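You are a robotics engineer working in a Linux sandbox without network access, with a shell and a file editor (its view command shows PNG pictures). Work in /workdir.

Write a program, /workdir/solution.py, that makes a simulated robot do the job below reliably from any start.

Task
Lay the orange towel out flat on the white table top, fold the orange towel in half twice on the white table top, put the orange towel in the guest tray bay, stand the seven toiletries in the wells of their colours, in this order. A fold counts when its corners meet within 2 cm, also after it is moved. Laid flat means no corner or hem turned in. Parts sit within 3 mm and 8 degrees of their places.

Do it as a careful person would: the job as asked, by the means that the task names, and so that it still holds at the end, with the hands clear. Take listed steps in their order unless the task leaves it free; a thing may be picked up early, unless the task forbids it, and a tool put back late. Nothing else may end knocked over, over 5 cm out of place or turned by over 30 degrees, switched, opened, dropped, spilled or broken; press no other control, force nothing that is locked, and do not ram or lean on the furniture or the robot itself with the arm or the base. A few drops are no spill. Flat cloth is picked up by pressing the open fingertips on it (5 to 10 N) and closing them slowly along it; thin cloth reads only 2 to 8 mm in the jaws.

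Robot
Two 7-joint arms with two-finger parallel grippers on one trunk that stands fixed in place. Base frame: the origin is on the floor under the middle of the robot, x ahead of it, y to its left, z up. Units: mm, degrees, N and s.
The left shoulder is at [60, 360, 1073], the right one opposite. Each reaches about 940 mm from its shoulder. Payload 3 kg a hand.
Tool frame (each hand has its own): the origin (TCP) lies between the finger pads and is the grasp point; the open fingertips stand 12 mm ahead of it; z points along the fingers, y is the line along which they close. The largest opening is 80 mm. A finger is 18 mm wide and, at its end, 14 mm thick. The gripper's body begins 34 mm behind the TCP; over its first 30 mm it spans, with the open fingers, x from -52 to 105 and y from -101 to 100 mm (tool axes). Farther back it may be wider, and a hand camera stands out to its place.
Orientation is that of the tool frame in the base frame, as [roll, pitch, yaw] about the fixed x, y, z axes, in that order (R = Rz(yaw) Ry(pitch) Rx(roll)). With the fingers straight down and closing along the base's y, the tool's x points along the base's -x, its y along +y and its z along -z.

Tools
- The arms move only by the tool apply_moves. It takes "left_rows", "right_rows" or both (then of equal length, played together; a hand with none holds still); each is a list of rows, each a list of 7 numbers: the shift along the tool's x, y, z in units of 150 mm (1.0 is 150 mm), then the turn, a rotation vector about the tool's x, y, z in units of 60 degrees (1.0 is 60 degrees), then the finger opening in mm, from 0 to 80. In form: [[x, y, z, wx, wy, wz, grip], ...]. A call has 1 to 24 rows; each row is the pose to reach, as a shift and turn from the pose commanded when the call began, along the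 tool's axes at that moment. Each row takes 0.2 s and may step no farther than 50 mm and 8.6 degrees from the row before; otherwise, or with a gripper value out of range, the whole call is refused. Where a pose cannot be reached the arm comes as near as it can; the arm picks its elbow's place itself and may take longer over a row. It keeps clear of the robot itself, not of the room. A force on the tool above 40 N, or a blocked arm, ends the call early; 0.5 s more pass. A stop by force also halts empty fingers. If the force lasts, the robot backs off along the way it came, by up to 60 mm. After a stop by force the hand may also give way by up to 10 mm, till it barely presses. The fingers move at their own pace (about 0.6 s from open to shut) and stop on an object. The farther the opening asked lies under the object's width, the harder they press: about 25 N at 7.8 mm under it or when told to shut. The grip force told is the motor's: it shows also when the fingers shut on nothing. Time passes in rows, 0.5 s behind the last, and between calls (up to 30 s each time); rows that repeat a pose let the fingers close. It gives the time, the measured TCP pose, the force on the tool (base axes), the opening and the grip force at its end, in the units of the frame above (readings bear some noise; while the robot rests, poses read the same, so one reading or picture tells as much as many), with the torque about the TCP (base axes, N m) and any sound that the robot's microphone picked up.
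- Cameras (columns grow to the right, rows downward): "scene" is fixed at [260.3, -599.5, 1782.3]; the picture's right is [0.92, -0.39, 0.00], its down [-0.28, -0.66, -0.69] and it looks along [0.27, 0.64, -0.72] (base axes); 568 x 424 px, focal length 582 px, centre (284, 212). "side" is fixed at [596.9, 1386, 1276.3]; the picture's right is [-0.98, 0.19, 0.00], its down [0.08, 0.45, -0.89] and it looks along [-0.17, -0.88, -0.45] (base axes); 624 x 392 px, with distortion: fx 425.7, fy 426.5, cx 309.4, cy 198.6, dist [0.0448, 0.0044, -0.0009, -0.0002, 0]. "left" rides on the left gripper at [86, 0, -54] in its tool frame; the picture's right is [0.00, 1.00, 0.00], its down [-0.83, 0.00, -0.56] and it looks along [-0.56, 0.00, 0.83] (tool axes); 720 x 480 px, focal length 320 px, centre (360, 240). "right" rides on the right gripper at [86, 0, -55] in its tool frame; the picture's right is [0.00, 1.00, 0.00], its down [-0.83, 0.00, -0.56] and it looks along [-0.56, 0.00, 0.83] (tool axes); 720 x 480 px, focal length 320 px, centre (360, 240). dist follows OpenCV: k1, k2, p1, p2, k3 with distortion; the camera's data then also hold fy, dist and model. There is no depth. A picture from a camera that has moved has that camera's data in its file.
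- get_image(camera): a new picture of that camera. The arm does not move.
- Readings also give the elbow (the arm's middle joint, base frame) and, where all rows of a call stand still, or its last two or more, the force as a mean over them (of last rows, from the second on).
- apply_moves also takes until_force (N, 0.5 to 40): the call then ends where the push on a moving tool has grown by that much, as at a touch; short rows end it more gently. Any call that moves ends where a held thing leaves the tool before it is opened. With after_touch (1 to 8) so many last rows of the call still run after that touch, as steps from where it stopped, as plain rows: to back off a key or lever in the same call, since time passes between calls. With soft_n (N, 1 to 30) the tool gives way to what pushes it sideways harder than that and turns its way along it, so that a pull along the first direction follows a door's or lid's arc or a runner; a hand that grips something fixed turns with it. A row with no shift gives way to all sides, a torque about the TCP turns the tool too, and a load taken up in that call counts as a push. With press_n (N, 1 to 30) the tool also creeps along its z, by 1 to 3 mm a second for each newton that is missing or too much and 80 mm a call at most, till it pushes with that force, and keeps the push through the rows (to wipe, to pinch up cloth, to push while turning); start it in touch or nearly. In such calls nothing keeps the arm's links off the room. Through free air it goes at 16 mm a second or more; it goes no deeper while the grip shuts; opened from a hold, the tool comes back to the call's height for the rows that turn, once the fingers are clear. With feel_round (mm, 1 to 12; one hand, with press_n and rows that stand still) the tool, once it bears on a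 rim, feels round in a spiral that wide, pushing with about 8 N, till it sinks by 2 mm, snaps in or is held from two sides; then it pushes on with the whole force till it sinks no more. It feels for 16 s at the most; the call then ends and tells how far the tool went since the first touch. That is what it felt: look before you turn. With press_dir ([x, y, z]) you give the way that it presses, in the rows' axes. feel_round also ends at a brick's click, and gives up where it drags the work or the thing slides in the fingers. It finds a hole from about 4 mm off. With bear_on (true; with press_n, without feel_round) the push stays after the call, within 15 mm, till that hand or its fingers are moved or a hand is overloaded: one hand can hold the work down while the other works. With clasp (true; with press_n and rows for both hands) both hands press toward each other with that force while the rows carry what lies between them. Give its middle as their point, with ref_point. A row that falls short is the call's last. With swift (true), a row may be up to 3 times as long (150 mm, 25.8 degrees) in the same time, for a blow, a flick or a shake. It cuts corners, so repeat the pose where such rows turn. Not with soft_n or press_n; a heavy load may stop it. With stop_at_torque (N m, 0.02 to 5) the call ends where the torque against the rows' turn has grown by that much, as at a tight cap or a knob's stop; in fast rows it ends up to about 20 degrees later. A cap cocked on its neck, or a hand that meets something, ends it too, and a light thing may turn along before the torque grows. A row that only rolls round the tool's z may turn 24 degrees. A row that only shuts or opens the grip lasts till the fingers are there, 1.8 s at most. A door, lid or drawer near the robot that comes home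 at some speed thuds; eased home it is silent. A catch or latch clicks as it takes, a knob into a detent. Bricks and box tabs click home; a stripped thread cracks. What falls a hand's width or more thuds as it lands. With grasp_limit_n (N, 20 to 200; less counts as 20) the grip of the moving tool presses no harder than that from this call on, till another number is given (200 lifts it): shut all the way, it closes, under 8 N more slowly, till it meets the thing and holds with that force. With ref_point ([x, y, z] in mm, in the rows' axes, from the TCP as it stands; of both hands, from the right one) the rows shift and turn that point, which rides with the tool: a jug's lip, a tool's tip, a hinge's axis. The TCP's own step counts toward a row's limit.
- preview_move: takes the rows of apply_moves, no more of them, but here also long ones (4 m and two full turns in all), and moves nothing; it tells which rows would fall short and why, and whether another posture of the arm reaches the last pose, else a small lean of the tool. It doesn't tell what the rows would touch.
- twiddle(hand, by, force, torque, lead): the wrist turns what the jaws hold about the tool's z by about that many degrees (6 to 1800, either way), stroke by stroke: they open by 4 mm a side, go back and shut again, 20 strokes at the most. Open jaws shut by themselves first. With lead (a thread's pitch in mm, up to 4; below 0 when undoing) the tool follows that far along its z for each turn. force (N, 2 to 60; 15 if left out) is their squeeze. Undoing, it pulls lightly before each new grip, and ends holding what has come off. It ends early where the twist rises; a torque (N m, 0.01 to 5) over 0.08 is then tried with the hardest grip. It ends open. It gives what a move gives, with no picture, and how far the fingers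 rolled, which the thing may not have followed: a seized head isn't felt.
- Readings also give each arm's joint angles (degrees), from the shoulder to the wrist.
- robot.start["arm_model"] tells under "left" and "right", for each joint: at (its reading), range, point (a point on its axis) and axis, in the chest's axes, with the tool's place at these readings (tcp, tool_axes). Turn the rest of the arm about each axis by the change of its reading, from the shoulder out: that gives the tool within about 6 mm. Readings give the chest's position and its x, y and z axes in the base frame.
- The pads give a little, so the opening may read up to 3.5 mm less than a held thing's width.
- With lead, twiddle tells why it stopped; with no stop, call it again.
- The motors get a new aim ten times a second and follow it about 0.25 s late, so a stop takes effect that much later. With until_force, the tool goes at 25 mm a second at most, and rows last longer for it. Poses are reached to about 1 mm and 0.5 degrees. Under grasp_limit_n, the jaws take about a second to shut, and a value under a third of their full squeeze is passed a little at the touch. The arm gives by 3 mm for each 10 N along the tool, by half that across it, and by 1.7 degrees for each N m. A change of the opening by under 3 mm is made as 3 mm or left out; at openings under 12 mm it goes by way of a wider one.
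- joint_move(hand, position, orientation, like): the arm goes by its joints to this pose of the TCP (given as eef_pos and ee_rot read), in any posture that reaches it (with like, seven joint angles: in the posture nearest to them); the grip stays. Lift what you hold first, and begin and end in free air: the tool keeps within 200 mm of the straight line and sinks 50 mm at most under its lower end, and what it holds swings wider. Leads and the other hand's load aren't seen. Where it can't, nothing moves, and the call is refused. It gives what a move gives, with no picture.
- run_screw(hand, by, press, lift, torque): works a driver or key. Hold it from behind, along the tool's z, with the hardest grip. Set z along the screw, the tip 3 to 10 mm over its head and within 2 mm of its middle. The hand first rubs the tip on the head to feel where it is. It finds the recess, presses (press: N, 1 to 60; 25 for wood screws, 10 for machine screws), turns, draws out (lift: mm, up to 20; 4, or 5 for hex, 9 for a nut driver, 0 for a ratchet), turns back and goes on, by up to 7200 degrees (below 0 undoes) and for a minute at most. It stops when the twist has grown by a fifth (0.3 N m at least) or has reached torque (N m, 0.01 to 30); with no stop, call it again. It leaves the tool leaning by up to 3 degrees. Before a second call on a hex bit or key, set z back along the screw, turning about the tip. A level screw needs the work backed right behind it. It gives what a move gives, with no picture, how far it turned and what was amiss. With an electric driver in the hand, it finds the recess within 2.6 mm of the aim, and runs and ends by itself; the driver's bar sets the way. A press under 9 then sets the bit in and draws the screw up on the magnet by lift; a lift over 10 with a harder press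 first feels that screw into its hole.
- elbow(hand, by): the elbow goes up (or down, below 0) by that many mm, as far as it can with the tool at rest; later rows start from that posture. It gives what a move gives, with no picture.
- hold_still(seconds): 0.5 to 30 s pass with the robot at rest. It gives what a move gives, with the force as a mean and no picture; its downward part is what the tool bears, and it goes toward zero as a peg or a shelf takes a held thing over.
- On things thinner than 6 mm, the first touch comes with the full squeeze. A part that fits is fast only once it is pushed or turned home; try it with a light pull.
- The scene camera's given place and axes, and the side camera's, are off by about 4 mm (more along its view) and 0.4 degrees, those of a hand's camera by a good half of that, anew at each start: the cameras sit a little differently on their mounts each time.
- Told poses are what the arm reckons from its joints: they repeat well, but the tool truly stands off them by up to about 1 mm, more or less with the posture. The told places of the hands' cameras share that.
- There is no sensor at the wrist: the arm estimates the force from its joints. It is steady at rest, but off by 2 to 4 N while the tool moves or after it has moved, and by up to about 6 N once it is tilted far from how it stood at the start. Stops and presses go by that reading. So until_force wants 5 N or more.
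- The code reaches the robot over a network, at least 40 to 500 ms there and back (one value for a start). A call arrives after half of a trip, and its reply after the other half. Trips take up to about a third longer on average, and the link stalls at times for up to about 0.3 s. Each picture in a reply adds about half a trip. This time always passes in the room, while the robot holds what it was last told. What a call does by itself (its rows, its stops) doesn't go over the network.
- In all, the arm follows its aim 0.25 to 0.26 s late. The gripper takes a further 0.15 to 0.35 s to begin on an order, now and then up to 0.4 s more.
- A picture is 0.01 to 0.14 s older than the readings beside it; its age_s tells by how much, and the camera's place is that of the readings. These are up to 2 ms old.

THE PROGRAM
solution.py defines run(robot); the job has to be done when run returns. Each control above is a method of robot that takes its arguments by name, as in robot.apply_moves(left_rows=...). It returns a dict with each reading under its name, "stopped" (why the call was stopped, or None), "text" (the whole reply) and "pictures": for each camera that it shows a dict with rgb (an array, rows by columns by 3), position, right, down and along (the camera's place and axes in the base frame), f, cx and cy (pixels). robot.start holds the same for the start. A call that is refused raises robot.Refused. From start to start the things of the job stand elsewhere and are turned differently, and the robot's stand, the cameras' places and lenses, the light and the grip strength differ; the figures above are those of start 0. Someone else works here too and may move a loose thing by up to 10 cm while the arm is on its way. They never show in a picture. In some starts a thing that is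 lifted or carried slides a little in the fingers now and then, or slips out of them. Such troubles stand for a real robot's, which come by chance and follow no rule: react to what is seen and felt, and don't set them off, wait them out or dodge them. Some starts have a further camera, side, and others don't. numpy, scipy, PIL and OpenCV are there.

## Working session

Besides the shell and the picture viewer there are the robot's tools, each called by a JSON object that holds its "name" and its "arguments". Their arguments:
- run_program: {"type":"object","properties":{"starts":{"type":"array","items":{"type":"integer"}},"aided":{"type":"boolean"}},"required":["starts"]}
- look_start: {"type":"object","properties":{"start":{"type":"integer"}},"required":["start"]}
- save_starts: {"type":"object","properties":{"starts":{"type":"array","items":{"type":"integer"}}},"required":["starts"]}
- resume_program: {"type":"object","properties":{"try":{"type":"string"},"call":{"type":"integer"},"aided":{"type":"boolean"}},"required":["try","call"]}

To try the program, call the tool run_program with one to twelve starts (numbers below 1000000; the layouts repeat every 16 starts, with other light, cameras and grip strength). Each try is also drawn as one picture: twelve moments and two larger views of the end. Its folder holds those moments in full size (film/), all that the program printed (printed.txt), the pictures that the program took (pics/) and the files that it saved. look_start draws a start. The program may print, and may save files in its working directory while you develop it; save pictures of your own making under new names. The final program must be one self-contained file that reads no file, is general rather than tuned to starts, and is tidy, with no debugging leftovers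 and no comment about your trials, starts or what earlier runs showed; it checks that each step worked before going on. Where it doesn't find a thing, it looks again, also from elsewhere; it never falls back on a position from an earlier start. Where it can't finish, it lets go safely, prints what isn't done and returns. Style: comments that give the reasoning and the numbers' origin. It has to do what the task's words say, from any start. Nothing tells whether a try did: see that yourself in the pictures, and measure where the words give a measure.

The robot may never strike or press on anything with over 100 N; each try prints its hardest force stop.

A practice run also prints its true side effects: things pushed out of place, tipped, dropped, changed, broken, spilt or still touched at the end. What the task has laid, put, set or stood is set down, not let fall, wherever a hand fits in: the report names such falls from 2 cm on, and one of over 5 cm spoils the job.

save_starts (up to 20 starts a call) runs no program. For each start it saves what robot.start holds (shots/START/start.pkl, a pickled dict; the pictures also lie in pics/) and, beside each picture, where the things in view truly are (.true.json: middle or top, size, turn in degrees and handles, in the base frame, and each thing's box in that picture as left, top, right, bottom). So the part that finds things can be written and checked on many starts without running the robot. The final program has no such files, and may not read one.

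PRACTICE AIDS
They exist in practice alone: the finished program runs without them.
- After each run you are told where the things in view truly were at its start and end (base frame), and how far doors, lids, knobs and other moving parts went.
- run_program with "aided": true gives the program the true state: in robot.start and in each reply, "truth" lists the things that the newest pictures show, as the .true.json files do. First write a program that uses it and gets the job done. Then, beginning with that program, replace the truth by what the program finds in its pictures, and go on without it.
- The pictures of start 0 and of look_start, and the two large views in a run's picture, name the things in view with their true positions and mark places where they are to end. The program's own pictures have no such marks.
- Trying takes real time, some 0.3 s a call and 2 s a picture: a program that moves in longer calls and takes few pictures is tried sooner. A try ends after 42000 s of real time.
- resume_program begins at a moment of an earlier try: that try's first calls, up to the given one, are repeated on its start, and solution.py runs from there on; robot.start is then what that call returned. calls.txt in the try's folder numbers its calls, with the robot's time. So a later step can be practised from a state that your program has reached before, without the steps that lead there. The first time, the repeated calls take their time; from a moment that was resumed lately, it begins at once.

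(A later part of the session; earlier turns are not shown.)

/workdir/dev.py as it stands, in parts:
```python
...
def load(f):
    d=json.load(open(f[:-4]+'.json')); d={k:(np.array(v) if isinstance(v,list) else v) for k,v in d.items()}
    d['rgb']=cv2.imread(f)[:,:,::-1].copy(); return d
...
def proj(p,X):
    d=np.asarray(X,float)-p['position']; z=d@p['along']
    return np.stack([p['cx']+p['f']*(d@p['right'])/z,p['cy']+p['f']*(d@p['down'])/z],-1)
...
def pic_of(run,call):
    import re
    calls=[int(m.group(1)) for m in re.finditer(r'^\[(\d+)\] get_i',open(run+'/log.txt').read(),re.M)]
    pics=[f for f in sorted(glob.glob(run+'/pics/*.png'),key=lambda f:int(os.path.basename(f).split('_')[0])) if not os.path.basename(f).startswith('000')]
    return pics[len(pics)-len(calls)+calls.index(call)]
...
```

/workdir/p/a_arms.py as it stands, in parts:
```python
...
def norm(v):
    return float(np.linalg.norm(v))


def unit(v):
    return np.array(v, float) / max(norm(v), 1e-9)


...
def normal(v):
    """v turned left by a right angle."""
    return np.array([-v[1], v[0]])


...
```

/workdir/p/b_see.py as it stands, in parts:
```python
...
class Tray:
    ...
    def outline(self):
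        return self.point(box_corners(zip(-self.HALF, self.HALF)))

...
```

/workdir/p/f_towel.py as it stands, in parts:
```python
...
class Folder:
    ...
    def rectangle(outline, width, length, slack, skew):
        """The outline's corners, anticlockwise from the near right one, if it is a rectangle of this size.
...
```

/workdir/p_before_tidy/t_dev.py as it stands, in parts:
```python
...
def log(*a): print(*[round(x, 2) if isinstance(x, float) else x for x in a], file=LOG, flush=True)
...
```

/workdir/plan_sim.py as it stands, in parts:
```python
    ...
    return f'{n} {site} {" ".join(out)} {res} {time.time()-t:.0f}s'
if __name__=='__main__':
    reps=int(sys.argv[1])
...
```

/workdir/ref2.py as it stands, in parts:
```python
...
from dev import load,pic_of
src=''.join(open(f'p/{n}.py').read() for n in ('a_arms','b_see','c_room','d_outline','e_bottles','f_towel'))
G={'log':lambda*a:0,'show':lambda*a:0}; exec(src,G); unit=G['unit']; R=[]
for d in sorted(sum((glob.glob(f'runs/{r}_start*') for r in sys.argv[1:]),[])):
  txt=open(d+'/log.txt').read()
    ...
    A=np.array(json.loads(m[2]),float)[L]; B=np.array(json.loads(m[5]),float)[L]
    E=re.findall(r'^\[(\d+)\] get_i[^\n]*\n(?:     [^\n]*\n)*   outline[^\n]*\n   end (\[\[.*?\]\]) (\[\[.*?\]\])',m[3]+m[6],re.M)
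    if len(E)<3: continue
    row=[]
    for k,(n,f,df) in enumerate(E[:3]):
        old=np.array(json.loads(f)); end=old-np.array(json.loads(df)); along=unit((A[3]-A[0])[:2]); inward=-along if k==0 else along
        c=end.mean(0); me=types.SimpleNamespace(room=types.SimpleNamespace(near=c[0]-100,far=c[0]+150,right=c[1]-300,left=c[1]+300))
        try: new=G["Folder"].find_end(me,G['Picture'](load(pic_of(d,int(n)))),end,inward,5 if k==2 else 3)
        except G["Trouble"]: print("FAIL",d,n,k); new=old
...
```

```bash
cd /workdir && grep -n "class Bottle" -A135 p/b_see.py
```

```text
268:class Bottle:
269-    """A toiletry: a cylinder with a cap, 15 high, on a bevelled shoulder. Sizes as measured in pictures.
270-
271-    Its place is given by `foot`, the middle of its bottom, and `axis`, the unit vector toward its cap.
272-    """
273-
274-    def __init__(self, name, diameter, height, cap):
275-        self.name, self.radius, self.height, self.cap = name, diameter / 2, height, cap / 2
276-        self.shoulder = height - (15 if cap < diameter - 4 else 0)
277-
278-    def body(self, foot, axis=UP):
279-        """Points all over the surface."""
280-        levels = [(self.radius, along) for along in np.linspace(0, self.shoulder + 3, 7)]
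281-        levels += [(radius, self.height + 3) for radius in (self.cap, self.cap / 3)]
282-        points = np.vstack([raised(ring(radius, 12), along) for radius, along in levels])
283-        return foot + Rotation.align_vectors([axis], [UP])[0].apply(points)
284-
285-    def surface(self, eye, feet, axes, spots):
286-        """Points and directions on the bottle for each place, as the eye faces it.
287-
288-        Each spot is (radius, height, angle from the side that faces the eye, runs along the axis).
289-        """
290-        radius, along, angle, straight = np.array(spots, float).T
291-        to_eye = eye - feet
292-        near = to_eye - np.sum(to_eye * axes, -1, keepdims=True) * axes
293-        distance = np.linalg.norm(near, axis=-1, keepdims=True) + 1e-6
294-        near /= distance
295-        # From close by, the silhouette lies a little short of a right angle from the near side.
296-        angle = np.radians(angle) - straight * np.sign(angle) * np.arcsin(np.minimum(radius / distance, 1))
297-        near, side, axes = near[:, None], np.cross(axes, near)[:, None], np.broadcast_to(axes, feet.shape)[:, None]
298-        c, s = np.cos(angle)[..., None], np.sin(angle)[..., None]
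299-        points = feet[:, None] + along[:, None] * axes + radius[:, None] * (c * near + s * side)
300-        return points, np.where(straight[:, None] > 0, axes, c * side - s * near)
301-
302-    def edges(self, low, high, lying=False):
303-        """The spots on the bottle's edges between two heights: bevelled foot, sides, the cap's base, sides and top.
304-
305-        Seen from the side, as when it lies, the bevels at both ends add to the bottle's length.
306-        """
307-        foot, base, top = np.array([1.5, self.shoulder, self.height]) + lying * np.array([-1, 2, 2.5])
308-        spots = [(self.radius, foot, angle, 0) for angle in np.linspace(-70, 70, 9)]
309-        spots += [(self.radius, along, angle, 1) for along in np.linspace(4, base - 6, 7) for angle in (-90, 90)]
310-        spots += [(self.cap, top, angle, 0) for angle in (range(-75, 90, 25) if lying else range(-165, 180, 30))]
311-        if self.shoulder < self.height:
312-            spots += [(self.cap + .5, base, angle, 0) for angle in np.linspace(-60, 60, 5)]
313-            spots += [(self.cap, top - down, angle, 1) for down in (3, 6, 9, 12)[:2 + 2 * lying] for angle in (-90, 90)]
314-        elif lying:     # the jar's lid is as wide as its body; only the seam tells the ends apart
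315-            spots += [(self.radius, self.height - 12, angle, 0) for angle in np.linspace(-60, 60, 7)]
316-        return [spot for spot in spots if low <= spot[1] <= high]
317-
318-    def match(self, picture, feet, axes, blur, span=(0, 99)):
319-        """For each place, how well the edges lie along the picture's, up to 1. Without blur: how sharply."""
320-        points, along = self.surface(picture.position, feet, axes, self.edges(*span, abs(axes[0, 2]) < .5))
321-        dx, dy = np.moveaxis(picture.project(points + along) - picture.project(points), -1, 0)
322-        xx, xy, yy = np.moveaxis(picture.sample(picture.slopes(blur), points), -1, 0)
323-        across = np.maximum(xx * dy ** 2 - 2 * xy * dx * dy + yy * dx ** 2, 0) / (dx ** 2 + dy ** 2 + 1e-9)
324-        return np.mean((2 * across - xx - yy) / (xx + yy + FAINT_EDGE ** 2) if blur else across ** .25, axis=1)
325-
326-    def refined(self, picture, foot, axis, span):
327-        """The place shifted along the table, and swung if the bottle lies, till it fits best; and a score."""
328-        lying = abs(axis[2]) < .5
329-
330-        def place(p):
331-            swung = unit(axis + np.cross(UP, axis) * p[-1] * lying / self.height)
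332-            return (foot + [p[0], p[1], 0])[None], swung[None]
333-
334-        p, score = climb(lambda q: self.match(picture, *place(q), 1., span)[0], np.zeros(2 + lying), 1.)
335-        feet, axes = place(climb(lambda q: self.match(picture, *place(q), 0, span)[0], p, .5)[0])
336-        return feet[0], axes[0], score
337-
338-    def find(self, picture, feet, axes=UP, ignore=1., span=(0, 99)):
339-        """The best of the places at which the cap has the right colour: (foot, axis, score).
340-
341-        A bottle in full view scores 0.65 to 0.9, a partly hidden one about 0.5, and chance edges less.
342-        """
343-        axes = np.broadcast_to(axes, feet.shape)
344-        mask = picture.colour(self.name) * picture.clear * ignore
345-        keep = picture.sample(mask, (feet + (self.height - 5) * axes)[:, None])[:, 0] > .5
346-        if keep.any():
347-            cap = [(self.cap * .8, self.height - down, angle, 0) for down in (1, 6, 12) for angle in (-50, 0, 50)]
348-            points = self.surface(picture.position, feet[keep], axes[keep], cap)[0]
349-            keep[keep] = picture.sample(mask, points).mean(1) > .7
350-        if not keep.any():
351-            return feet[0], axes[0], 0.
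352-        feet, axes = feet[keep], axes[keep]
353-        rough = self.match(picture, feet, axes, 2., span)
354-        some = np.argsort(rough)[-300:]
355-        best = some[np.argmax(rough[some] + 2 * self.match(picture, feet[some], axes[some], .7, span))]
356-        return self.refined(picture, feet[best], axes[best], span)
357-
358-    def find_lying(self, picture, places, ignore):
359-        """As find, for the bottle lying with its cap over one of the places, where the picture has an edge nearby."""
360-        caps = places + self.radius * UP
361-        energy = picture.slopes(4.)[..., ::2].sum(2)
362-        edgy = picture.colour(self.name) * picture.clear * ignore * (energy > 2.5 * np.median(energy))
363-        caps = caps[picture.sample(edgy, caps[:, None])[:, 0] > .5]
364-        caps = caps[::1 + len(caps) // 3000]
365-        if not len(caps):
366-            return places[0], UP, 0.
367-        axes = np.tile(raised(ring(1, 36), 0), (len(caps), 1))
368-        foot, axis, _ = self.find(picture, np.repeat(caps, 36, axis=0) - (self.height - 5) * axes, axes, ignore)
369-        return self.fit_lying(picture, foot, axis)
370-
371-    def fit_lying(self, picture, foot, axis, ways=(1, -1)):
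372-        """The long sides of a lying bottle fit well also when shifted or reversed, so its ends are searched for."""
373-        along, across, turn = box_corners((np.arange(-24, 25, 1.5), np.arange(-9, 10, 1.5), np.arange(-12, 13, 4))).T
374-        middles = foot + np.outer(along + self.height / 2, axis) + np.outer(across, np.cross(UP, axis))
375-        axes = raised(heading(bearing(axis) + turn).T, 0)
376-        return max((self.find(picture, middles - way * self.height / 2 * axes, way * axes) for way in ways), key=SCORE)
377-
378-    def held_foot(self, picture, expected):
379-        """Where the foot of the held bottle is, if it is at the expected height; and a score.
380-
381-        The rims of the label and of the well run alongside the foot's edge, which is the outermost
382-        one that has no wood on its inner side.
383-        """
384-        near = raised(unit((picture.position - expected)[:2]), 0)
385-        feet = expected + np.outer(np.arange(8, -8, -.5), near)
386-        wood = (np.abs(picture.hue - 33) < 20) & (picture.saturation > .2) & (picture.colour(self.name) < .5)
387-        inner = self.surface(picture.position, feet, UP, [(self.radius - 2, 1.5, a, 0) for a in range(-30, 31, 10)])[0]
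388-        wooden = picture.sample(wood.astype(np.float32), inner).mean(1)
389-        score = self.match(picture, feet, UP[None], .7, (0, 2)) * (1 - wooden)
390-        foot = feet[np.argmax((score > .8 * score.max()) & (score == ndimage.maximum_filter1d(score, 5)))]
391-        foot, _, score = self.refined(picture, foot, UP, (0, 20))
392-        return foot, score
393-
394-
395-BOTTLES = {bottle.name: bottle for bottle in (
396-    Bottle('red', 34, 47, 33), Bottle('blue', 32, 71, 25), Bottle('pink', 32, 71, 25), Bottle('white', 28, 75.5, 20.5),
397-    Bottle('yellow', 28, 81, 21), Bottle('green', 28, 81, 21), Bottle('purple', 25, 86, 18))}
```

```bash
cd /workdir && sed -n '/^RESULT flat/,/^RESULT fold1/p' runs/086_start189/log.txt | grep -v "PREVIEW" | cut -c1-230; grep -h "pinched" runs/08[56]_*/log.txt | tr '\n' ' '
```

```text
RESULT flat 52 0 0.98 [[403, -1, 745], [693, 43, 743], [640, 502, 743], [349, 474, 744]]
[53] apply 3s t=145.3  L [360.7 456.3 890.1] [-174.    1.   97.] F [ 0.  -1.5 -1.6] gap 49.5 [  7 -18 -29 167 -15  36 -90] R [414.6  23.  887.7] [180.  -0. -83.] F [0.  0.3 0.4] gap 51.7 [ 19  14  27 133 -11  36 -42] 
[54] get_i 1s t=None {'camera': 'left'} 
   outline [482.2 284.9] area 0.6 False [([421.0, -10.0], 79, 8.4), ([350.0, 475.0], 93, 0.8)]
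   corner [array([346.6, 476.3])] [[ 3.3 -1.4]]
[55] get_i 1s t=None {'camera': 'right'} 
   outline [489.9 206.6] area 0.65 False [([402.0, -3.0], 91, 0.7), ([348.0, 464.0], 96, 0.9)]
   corner [array([405. ,  -1.5])] [[-3.3 -1.6]]
[56] apply 1s t=148.6  L [364.  454.1 769.2] [-180.   -0.   97.] F [ 0.  -0.7 -0.3] gap 49.5 [  -3   14   -4  165   39    1 -129] R [411.   19.3 768.7] [180.  -0. -83.] F [-0.3 -0.1  0.5] gap 51.7 [ 26  30  18 131 -25  22 -32] 
[57] apply 3s t=150.8 {'until_force': 6} L [364.7 454.5 756.5] [180.  -0.  97.] F [-0.7 -1.2  1.1] gap 49.5 [ -10   18    3  164   41   -2 -132] row 5 (left hand): the force on the tool changed by as much as was asked
     TRUTH [[403, -1, 745], [693, 43, 743], [640, 502, 743], [350, 474, 745]] 0.98 750.0
[58] apply 4s t=152.3 {'press_n': 7} L [364.8 454.8 755.3] [180.  -0.  97.] F [-1.6 -1.   8.2] gap 49.3 [ -12   18    5  164   42   -2 -132] 
     TRUTH [[403, -1, 745], [693, 43, 743], [640, 502, 743], [350, 474, 746]] 0.98 750.0
[59] apply 20s t=159.6 {'press_n': 7} L [364.3 455.  755.7] [180.  -0.  97.] F [-1.1  0.5  6. ] gap 6.2 [ -12   18    5  164   42   -3 -132] 
     TRUTH [[401, 1, 745], [693, 43, 743], [623, 507, 743], [363, 463, 757]] 0.98 757.0
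[60] apply 6s t=161.7 {'until_force': 6} R [410.9  19.2 756.7] [-180.   -0.  -83.] F [0.3 0.8 1.2] gap 51.7 [ 28  32  16 130 -26  20 -31] row 5 (right hand): the force on the tool changed by as much as was asked
     TRUTH [[400, 2, 743], [693, 43, 743], [623, 507, 743], [363, 463, 758]] 0.98 758.0
[61] apply 5s t=163.2 {'press_n': 7} R [411.2  19.5 755.2] [-180.   -0.  -83.] F [-0.6 -1.2  5.4] gap 51.3 [ 28  32  16 130 -26  20 -31] 
     TRUTH [[401, 2, 743], [693, 43, 743], [623, 507, 743], [363, 463, 758]] 0.98 758.0
[62] apply 25s t=170.7 {'press_n': 7} R [411.1  20.  755.4] [-180.    0.  -83.] F [-0.9  2.   7. ] gap 6.6 [ 28  32  16 130 -26  20 -31] 
     TRUTH [[412, 5, 743], [673, 32, 743], [623, 507, 743], [363, 463, 758]] 0.96 758.0
   pinched 436.76
[63] apply 11s t=173.6  L [484.5 466.7 870. ] [180.  -0.  97.] F [-2.2  0.3 -1.4] gap 4.6 [  20    5  -33  150    5   27 -101] R [534.8  42.3 865.7] [180.   0. -83.] F [-1.1  1.2 -0.3] gap 4.6 [ 19  31  23 111 -17  42 -46] 
     TRUTH [[536, 27, 854], [672, 32, 743], [622, 507, 743], [483, 475, 871]] 0.6 871.0
[64] get_i 2s t=None {'camera': 'left'} 
     TRUTH [[536, 27, 854], [672, 32, 743], [622, 507, 743], [484, 475, 871]] 0.6 871.0
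   outline [563.3 406.3] area 0.22 False [([625.0, 507.0], 93, 1.1), ([454.0, 485.0], 89, 3.7)]
   corner [array([621.2, 506.3])] [[4.2 0.8]]
[65] get_i 4s t=None {'camera': 'right'} 
   outline [594.5 117.8] area 0.21 False [([512.0, 17.0], 99, 1.4), ([671.0, 30.0], 93, 0.7)]
   corner [array([676.1,  42.3])] [[ -4.9 -12.7]]
[66] apply 11s t=177.4  L [597.1 474.9 778.3] [-180.   -0.   97.] F [-1.2 -1.7 -1.1] gap 4.6 [  11   33  -21  125   26   26 -113] R [641.6  49.2 773.9] [180.   0. -83.] F [-1.6  1.8  0.4] gap 4.4 [ 21  54  18  84 -20  45 -51] 
     TRUTH [[642, 34, 762], [672, 32, 743], [622, 507, 743], [596, 483, 779]] 0.53 779.0
[67] apply 6s t=179.5  L [596.3 475.2 862.4] [-180.   -0.   97.] F [ 0.7 -0.2 -1.2] gap 24.6 [  18   22  -29  127   18   35 -108] R [641.5  49.8 858.8] [180.  -0. -83.] F [-0.8  0.  -0.6] gap 24.4 [ 19  45  20  86 -18  52 -52] 
     TRUTH [[662, 46, 761], [672, 33, 743], [622, 507, 743], [616, 483, 753]] 0.54 762.0
[68] apply 3s t=184.3  R [ 341.5 -679.2 1020.7] [-180.   -0.  180.] F [1.2 1.3 0. ] gap 77.4 [-32 -18 -16 145  -7  52 -43] 
[69] apply 2s t=188.3  L [ 630.2  259.5 1033.3] [ 180.  -26. -180.] F [-0.1 -1.5 -2.7] gap 79.4 [ 38  28 -36  88  16  96  -1] 
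[70] get_i 1s t=None {'camera': 'left'} 
   outline [573.7 262.9] area 0.53 True [([530.0, 20.0], 78, 5.0), ([672.0, 38.0], 92, 1.0), ([621.0, 505.0], 87, 1.1), ([476.0, 496.0], 73, 2.1)]
   sides [166.9 479.7] fill 0.92
RESULT fold1 70 0 [16, 25] [[662, 46, 761], [672, 33, 743], [622, 507, 743], [616, 483, 753]]
   pinched 419.18    pinched 432.91    pinched 422.18    pinched 437.31    pinched 436.47    pinched 422.78    pinched 425.5    pinched 419.42    pinched 422.28    pinched 419.41    pinched 421.41    pinched 436.41    pinched 427.12    pinched 418.82    pinched 423.75    pinched 425.15    pinched 435.18    pinched 423.39    pinched 421.9    pinched 434.91    pinched 424.06    pinched 436.76    pinched 439.2    pinched 422.48    pinched 424.75    pinched 431.94    pinched 432.56 
```

```bash
cd /workdir && ls runs/086_start189/*.jpg | tr '\n' ' '; python3 - <<'E'
import cv2,numpy as np,glob
f=sorted(glob.glob('runs/086_start189/o_*.jpg')); f=[x for x in f if 52<=int(x[-7:-4])<=104]
print(f)
ims=[cv2.imread(x) for x in (f[0],[x for x in f if '070' in x][0],[x for x in f if '087' in x][0],f[-1])]
cv2.imwrite('/tmp/v.png',np.vstack([np.hstack(ims[:2]),np.hstack(ims[2:])]))
E
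```

```text
runs/086_start189/o_014.jpg runs/086_start189/o_027.jpg runs/086_start189/o_036.jpg runs/086_start189/o_052.jpg runs/086_start189/o_054.jpg runs/086_start189/o_055.jpg runs/086_start189/o_064.jpg runs/086_start189/o_065.jpg runs/086_start189/o_070.jpg runs/086_start189/o_072.jpg runs/086_start189/o_079.jpg runs/086_start189/o_087.jpg runs/086_start189/o_091.jpg runs/086_start189/o_104.jpg ['runs/086_start189/o_052.jpg', 'runs/086_start189/o_054.jpg', 'runs/086_start189/o_055.jpg', 'runs/086_start189/o_064.jpg', 'runs/086_start189/o_065.jpg', 'runs/086_start189/o_070.jpg', 'runs/086_start189/o_072.jpg', 'runs/086_start189/o_079.jpg', 'runs/086_start189/o_087.jpg', 'runs/086_start189/o_091.jpg', 'runs/086_start189/o_104.jpg']
```

View /tmp/v.png

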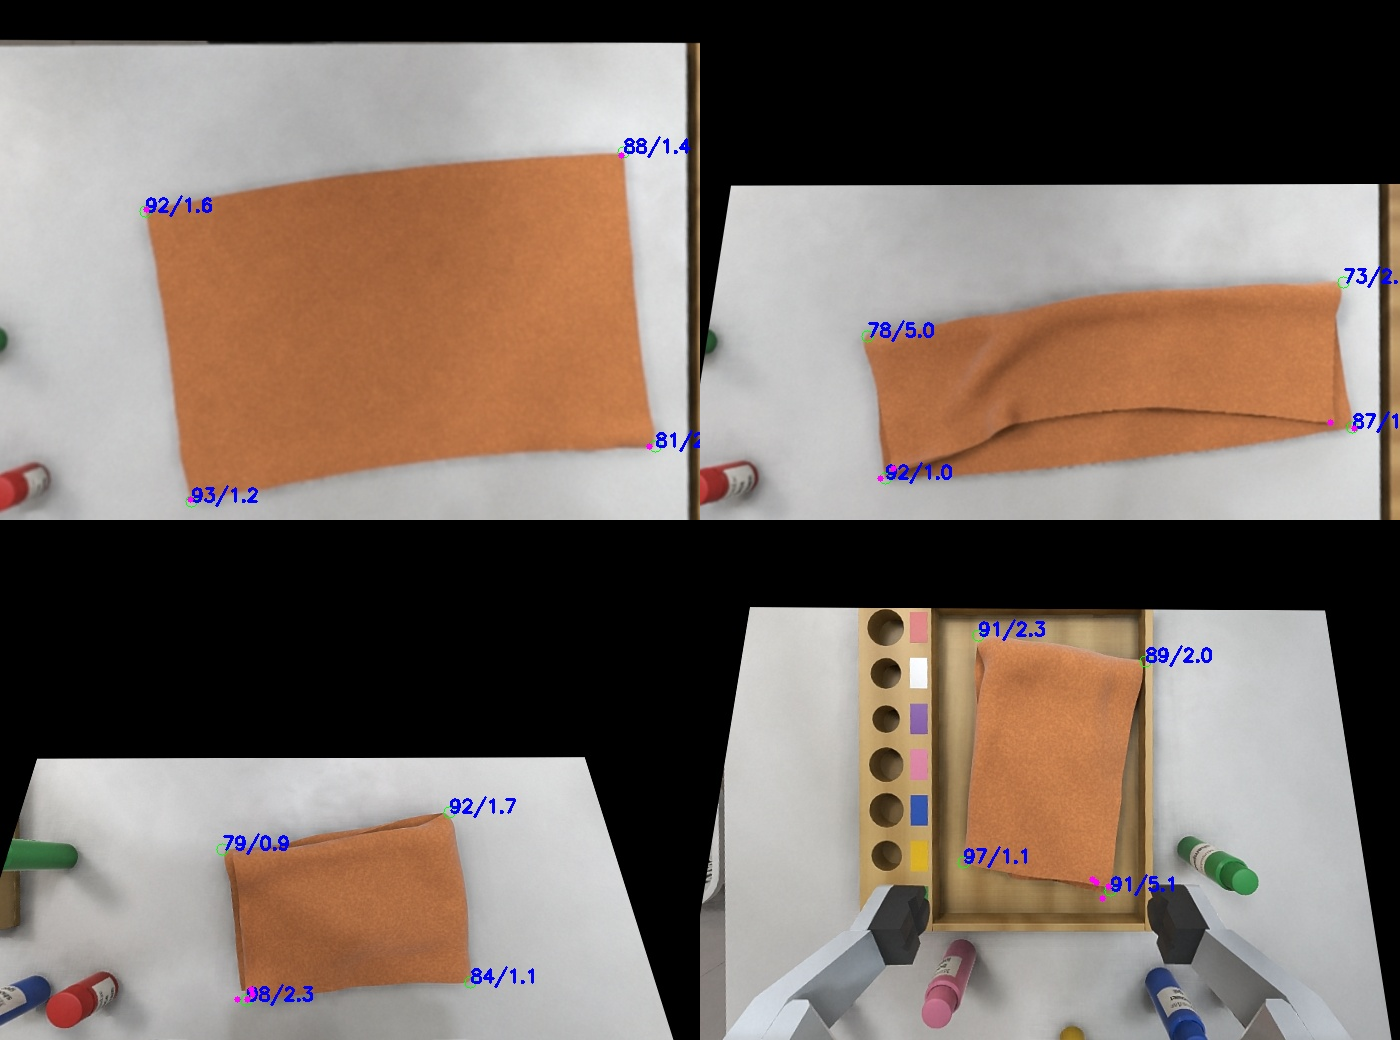

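```bash
cd /workdir && cat > bow.py <<'E'
import sys,re,glob,json,types,numpy as np
from dev import load,pic_of
src=''.join(open(f'p/{n}.py').read() for n in ('a_arms','b_see','c_room','d_outline','e_bottles','f_towel'))
G={'log':lambda*a:0,'show':lambda*a:0}; exec(src,G); unit=G['unit']; normal=G['normal']; R=[]
for d in sorted(sum((glob.glob(f'runs/{r}_start*') for r in sys.argv[1:]),[])):
  txt=open(d+'/log.txt').read()
  for m in re.finditer(r'^RESULT flat (\d+) .*? (\[\[.*?\]\])\n(.*?)^RESULT (fold1|fail) \d+ 0 .*? (\[\[.*?\]\])\n',txt,re.M|re.S):
    if m[4]=='fail': continue
    F=np.array(json.loads(m[2]),float); i=np.argsort(F[:,1]); r=sorted(i[:2],key=lambda j:-F[j,0]); l=sorted(i[2:],key=lambda j:-F[j,0]); L=[r[0],r[1],l[1],l[0]]
    A=np.array(json.loads(m[5]),float)[L][:,:2]; F=F[L][:,:2]; c=F.mean(0)
    room=types.SimpleNamespace(near=c[0]-200,far=c[0]+250,right=c[1]-330,left=c[1]+330)
    o=G['Outline'](G['Picture'](load(pic_of(d,int(m[1])))),room)
    K=G['Folder'].rectangle(o,295,477,20,25)
    if K is None: continue
    along,across=G['directions'](K); u,v=(o.contour-K.mean(0))@along,(o.contour-K.mean(0))@across
    bows=[np.median(v[(abs(u)<60)&(v*s>0)])-((K[k]-K.mean(0))@across).mean() for s,k in((-1,[0,3]),(1,[1,2]))]
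    shear=(K[1]+K[2]-K[0]-K[3])@along/2
    a=unit(A[3]-A[0]); b=-normal(a); Rr,Ll=A[1]-A[0],A[2]-A[3]
    p=float(re.search(r'pinched (\S+)',m[3])[1])
    R.append((d[5:].replace('_start','/'),*np.round([*bows,shear,np.linalg.norm(K[3]-K[0]),np.linalg.norm(K[2]-K[1]),p,Rr@b,Rr@a,Ll@b,Ll@a,Rr@a-Ll@a,max(np.linalg.norm(Rr),np.linalg.norm(Ll))]).astype(int)))
print('run bowN bowF shear near far pinched | Racross Ralong Lacross Lalong short max')
for r in sorted(R,key=lambda r:r[1]+r[2]): print(r[0],*['%4d'%x for x in r[1:]])
E
python3 bow.py 083 084 085 086
```

```text
run bowN bowF shear near far pinched | Racross Ralong Lacross Lalong short max
084/163  -17  -12   -5  480  464  433   -8    4    6  -13   17   14
086/187  -17  -12   -3  478  471  435    1    7    2  -12   19   12
086/224  -16  -13   -3  482  471  433   -9    6    7  -12   18   14
083/161  -13  -14    6  479  469  433    1    0    5  -11   11   12
084/162  -13  -14    2  479  470  434   -6    5    3  -13   18   13
084/170  -12  -12    1  479  470  434   -2    2    2  -13   15   13
085/183  -11  -13    5  480  472  436   -3    3    1  -15   18   15
083/166  -11  -12    0  483  471  434   -5    1    5  -12   13   13
085/176  -13   -9   -2  479  463  433   -1    2    1  -14   16   14
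086/178  -14   -8    5  477  473  436   -5    6    3  -12   18   12
086/184  -12  -10    7  477  461  435    3    4   -4  -14   18   15
086/189  -11  -11    4  482  468  437   -9   14   -8  -23   37   25
084/162  -12   -9    9  477  470  434   -1    3    5  -12   15   13
086/190  -11  -10   10  480  466  439    3    7   -8  -14   21   16
083/155  -11   -9   -3  485  473  434   -2   -1   -2  -14   13   14
084/160   -9  -11    1  478  471  430   -4    1    5  -12   13   13
086/224  -13   -7   -5  482  475  432   -3    6    7  -10   16   12
083/153  -10   -9    5  485  473  434   -2    7  -18  -12   19   22
083/159   -9  -10   -3  482  475  434   -3    0    1  -11   11   11
083/152   -9   -9   -4  486  484  435    0    0    1  -13   13   13
084/168   -8  -10    3  480  473  436    7    4   -1  -15   19   15
084/175   -9   -9   -5  479  472  433    2    2    3  -15   17   15
085/180  -10   -8    0  480  470  437   -8    5    5  -13   18   14
083/166   -8   -8    0  479  478  435    0    3    5  -12   15   13
083/157   -8   -6   -1  485  474  434    6   13    0   -7   20   15
085/191    2    2   -2  476  483  426    2   -5    3  -12    7   12
084/160    3    3   -7  471  479  422    0   -4    6  -10    6   12
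085/192    4    3   -4  472  481  422   -1   -2   -2  -14   12   14
086/224    5    4   -8  479  483  425   -2   -1    6  -10    9   12
084/171    4    9    1  472  479  426   13    6    4  -12   18   14
086/182    6    8   -3  472  484  425    8    2    4  -13   15   14
083/159    9    7    1  475  479  426    2    0   -8  -13   13   16
084/169    8    9    1  464  474  421    2   -1    6  -11   10   13
086/185    8    9    0  476  488  423   -2    3    4  -13   16   14
083/165    9    9    2  469  480  425    2   -1   -2  -14   13   14
084/167    8   10    2  475  483  424    0    2    6  -11   13   13
084/170   10    8   -1  467  480  420    2    0    5  -12   12   13
086/178   10    8   -1  468  474  427    2    4    2  -13   17   13
086/185    7   11    5  476  485  422   -3    3    2  -11   14   11
086/188   10    8    2  469  479  424    2    5    7  -12   17   14
083/153    8   11    1  475  484  427    8    8    3  -13   21   13
083/158   10    9    0  474  485  422   -3    2    2  -12   14   12
084/172   10    9    0  466  477  420    0   -1    5  -11   10   12
085/208   10    9   -1  470  484  421    0    1   10  -12   13   16
086/193    9   10    2  468  481  422    0    8    5  -13   21   14
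083/165   11    9    1  467  478  425    3    3    5  -10   13   11
085/208   10   10    2  472  484  419    0   -3    5  -11    8   12
086/179    9   11    2  468  484  419   -2    8    9  -14   22   17
083/152   11   10    2  481  493  425   -3    1    2  -15   16   15
083/156   10   11    1  482  487  426   -3    4   -7  -11   15   13
084/174   11   10    2  470  480  424   -1    3    7  -12   15   14
085/186   11   10    2  471  482  423   -2    3    7  -13   16   15
083/164   12   10    2  472  480  422   -4    1    2  -14   15   14
084/160   10   12   -2  467  479  422   -5    0   11  -22   22   25
084/160   11   11    2  467  481  420    2    0   10  -12   12   16
084/173    9   13   -2  465  476  418    1    3   -1  -15   18   15
085/176    9   13    1  465  476  419   -2    1   -5  -15   16   16
085/177   12   10   -3  466  472  422    0   -1    3  -13   12   13
083/154   10   13   -2  475  487  419    2   -1   -3  -10    9   10
083/166   12   11    4  472  482  424    1   -1    6  -14   13   15
085/192   13   11   -7  472  480  419    0   -1   -1  -10    9   10
086/181   13   11    2  474  484  424   -1    6    2  -12   18   12
```

```bash
cd /workdir && cat > ends.py <<'E'
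import sys,re,glob,json,types,pickle,numpy as np
from dev import load,pic_of
src=''.join(open(f'p/{n}.py').read() for n in ('a_arms','b_see','c_room','d_outline','e_bottles','f_towel'))
G={'log':lambda*a:0,'show':lambda*a:0}; exec(src,G); unit=G['unit']; normal=G['normal']; R=[]
for d in sorted(sum((glob.glob(f'runs/{r}_start*') for r in sys.argv[1:]),[])):
  txt=open(d+'/log.txt').read()
  for m in re.finditer(r'^RESULT flat \d+ [^\n]*? (\[\[[^\n]*?\]\])\n(?:(?!^RESULT).)*^RESULT fold1 (\d+) 0 .*? (\[\[.*?\]\])\n(.*?)^RESULT',txt,re.M|re.S):
    F=np.array(json.loads(m[1]),float); i=np.argsort(F[:,1]); r=sorted(i[:2],key=lambda j:-F[j,0]); l=sorted(i[2:],key=lambda j:-F[j,0]); L=[r[0],r[1],l[1],l[0]]
    A=np.array(json.loads(m[3]),float)[L]
    E=re.findall(r'^\[(\d+)\] get_i[^\n]*\n(?:     [^\n]*\n)*   outline[^\n]*\n   end (\[\[.*?\]\]) (\[\[.*?\]\])',m[4],re.M)
    if len(E)<2: continue
    along=unit((A[3]-A[0])[:2])
    for k,(n,f,df) in enumerate(E[:2]):
        R.append(dict(name=d[5:].replace('_start','/')+'LR'[k],pic=pic_of(d,int(n)),top=pic_of(d,int(m[2])),end=np.array(json.loads(f)),inward=along*(2*k-1),low=A[[3,0][k]],up=A[[2,1][k]]))
pickle.dump(R,open('/tmp/ends.pkl','wb')); print(len(R))
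E
python3 ends.py 078 083 084 085 086; cat > ends2.py <<'E'
import sys,pickle,cv2,numpy as np
from dev import load,proj
R=pickle.load(open('/tmp/ends.pkl','rb'))
def crop(r,key='pic',s=.4):
    p=load(r[key]); a=(r['end'][1]-r['end'][0]); a/=np.linalg.norm(a)
    U,V=np.meshgrid(np.arange(-60,20,s),np.arange(-15,65,s),indexing='ij')
    X=r['end'][1]+U[...,None]*a+V[...,None]*r['inward']; uv=proj(p,np.dstack([X,np.full(U.shape,747)])).astype(np.float32)-.5
    im=cv2.remap(p['rgb'],uv[...,0],uv[...,1],cv2.INTER_CUBIC)[...,::-1].copy()
    for q,c in((r['low'],(255,0,0)),(r['up'],(0,255,0))):
        d=q[:2]-r['end'][1]; cv2.circle(im,(int((d@r['inward']+15)/s),int((d@a+60)/s)),2,c,-1)
    cv2.putText(im,r['name']+' %.0f z%d'%(np.linalg.norm((r['up']-r['low'])[:2]),r['up'][2]-740),(2,12),0,.45,(255,255,255),1); return im
if __name__=='__main__':
    R.sort(key=lambda r:-np.linalg.norm((r['up']-r['low'])[:2]))
    ims=[crop(r) for r in R[:14]+R[14:100:6][:14]]
    cv2.imwrite('/tmp/v.png',np.vstack([np.hstack(ims[i:i+7]) for i in range(0,28,7)]))
E
python3 ends2.py
```

```text
144
```

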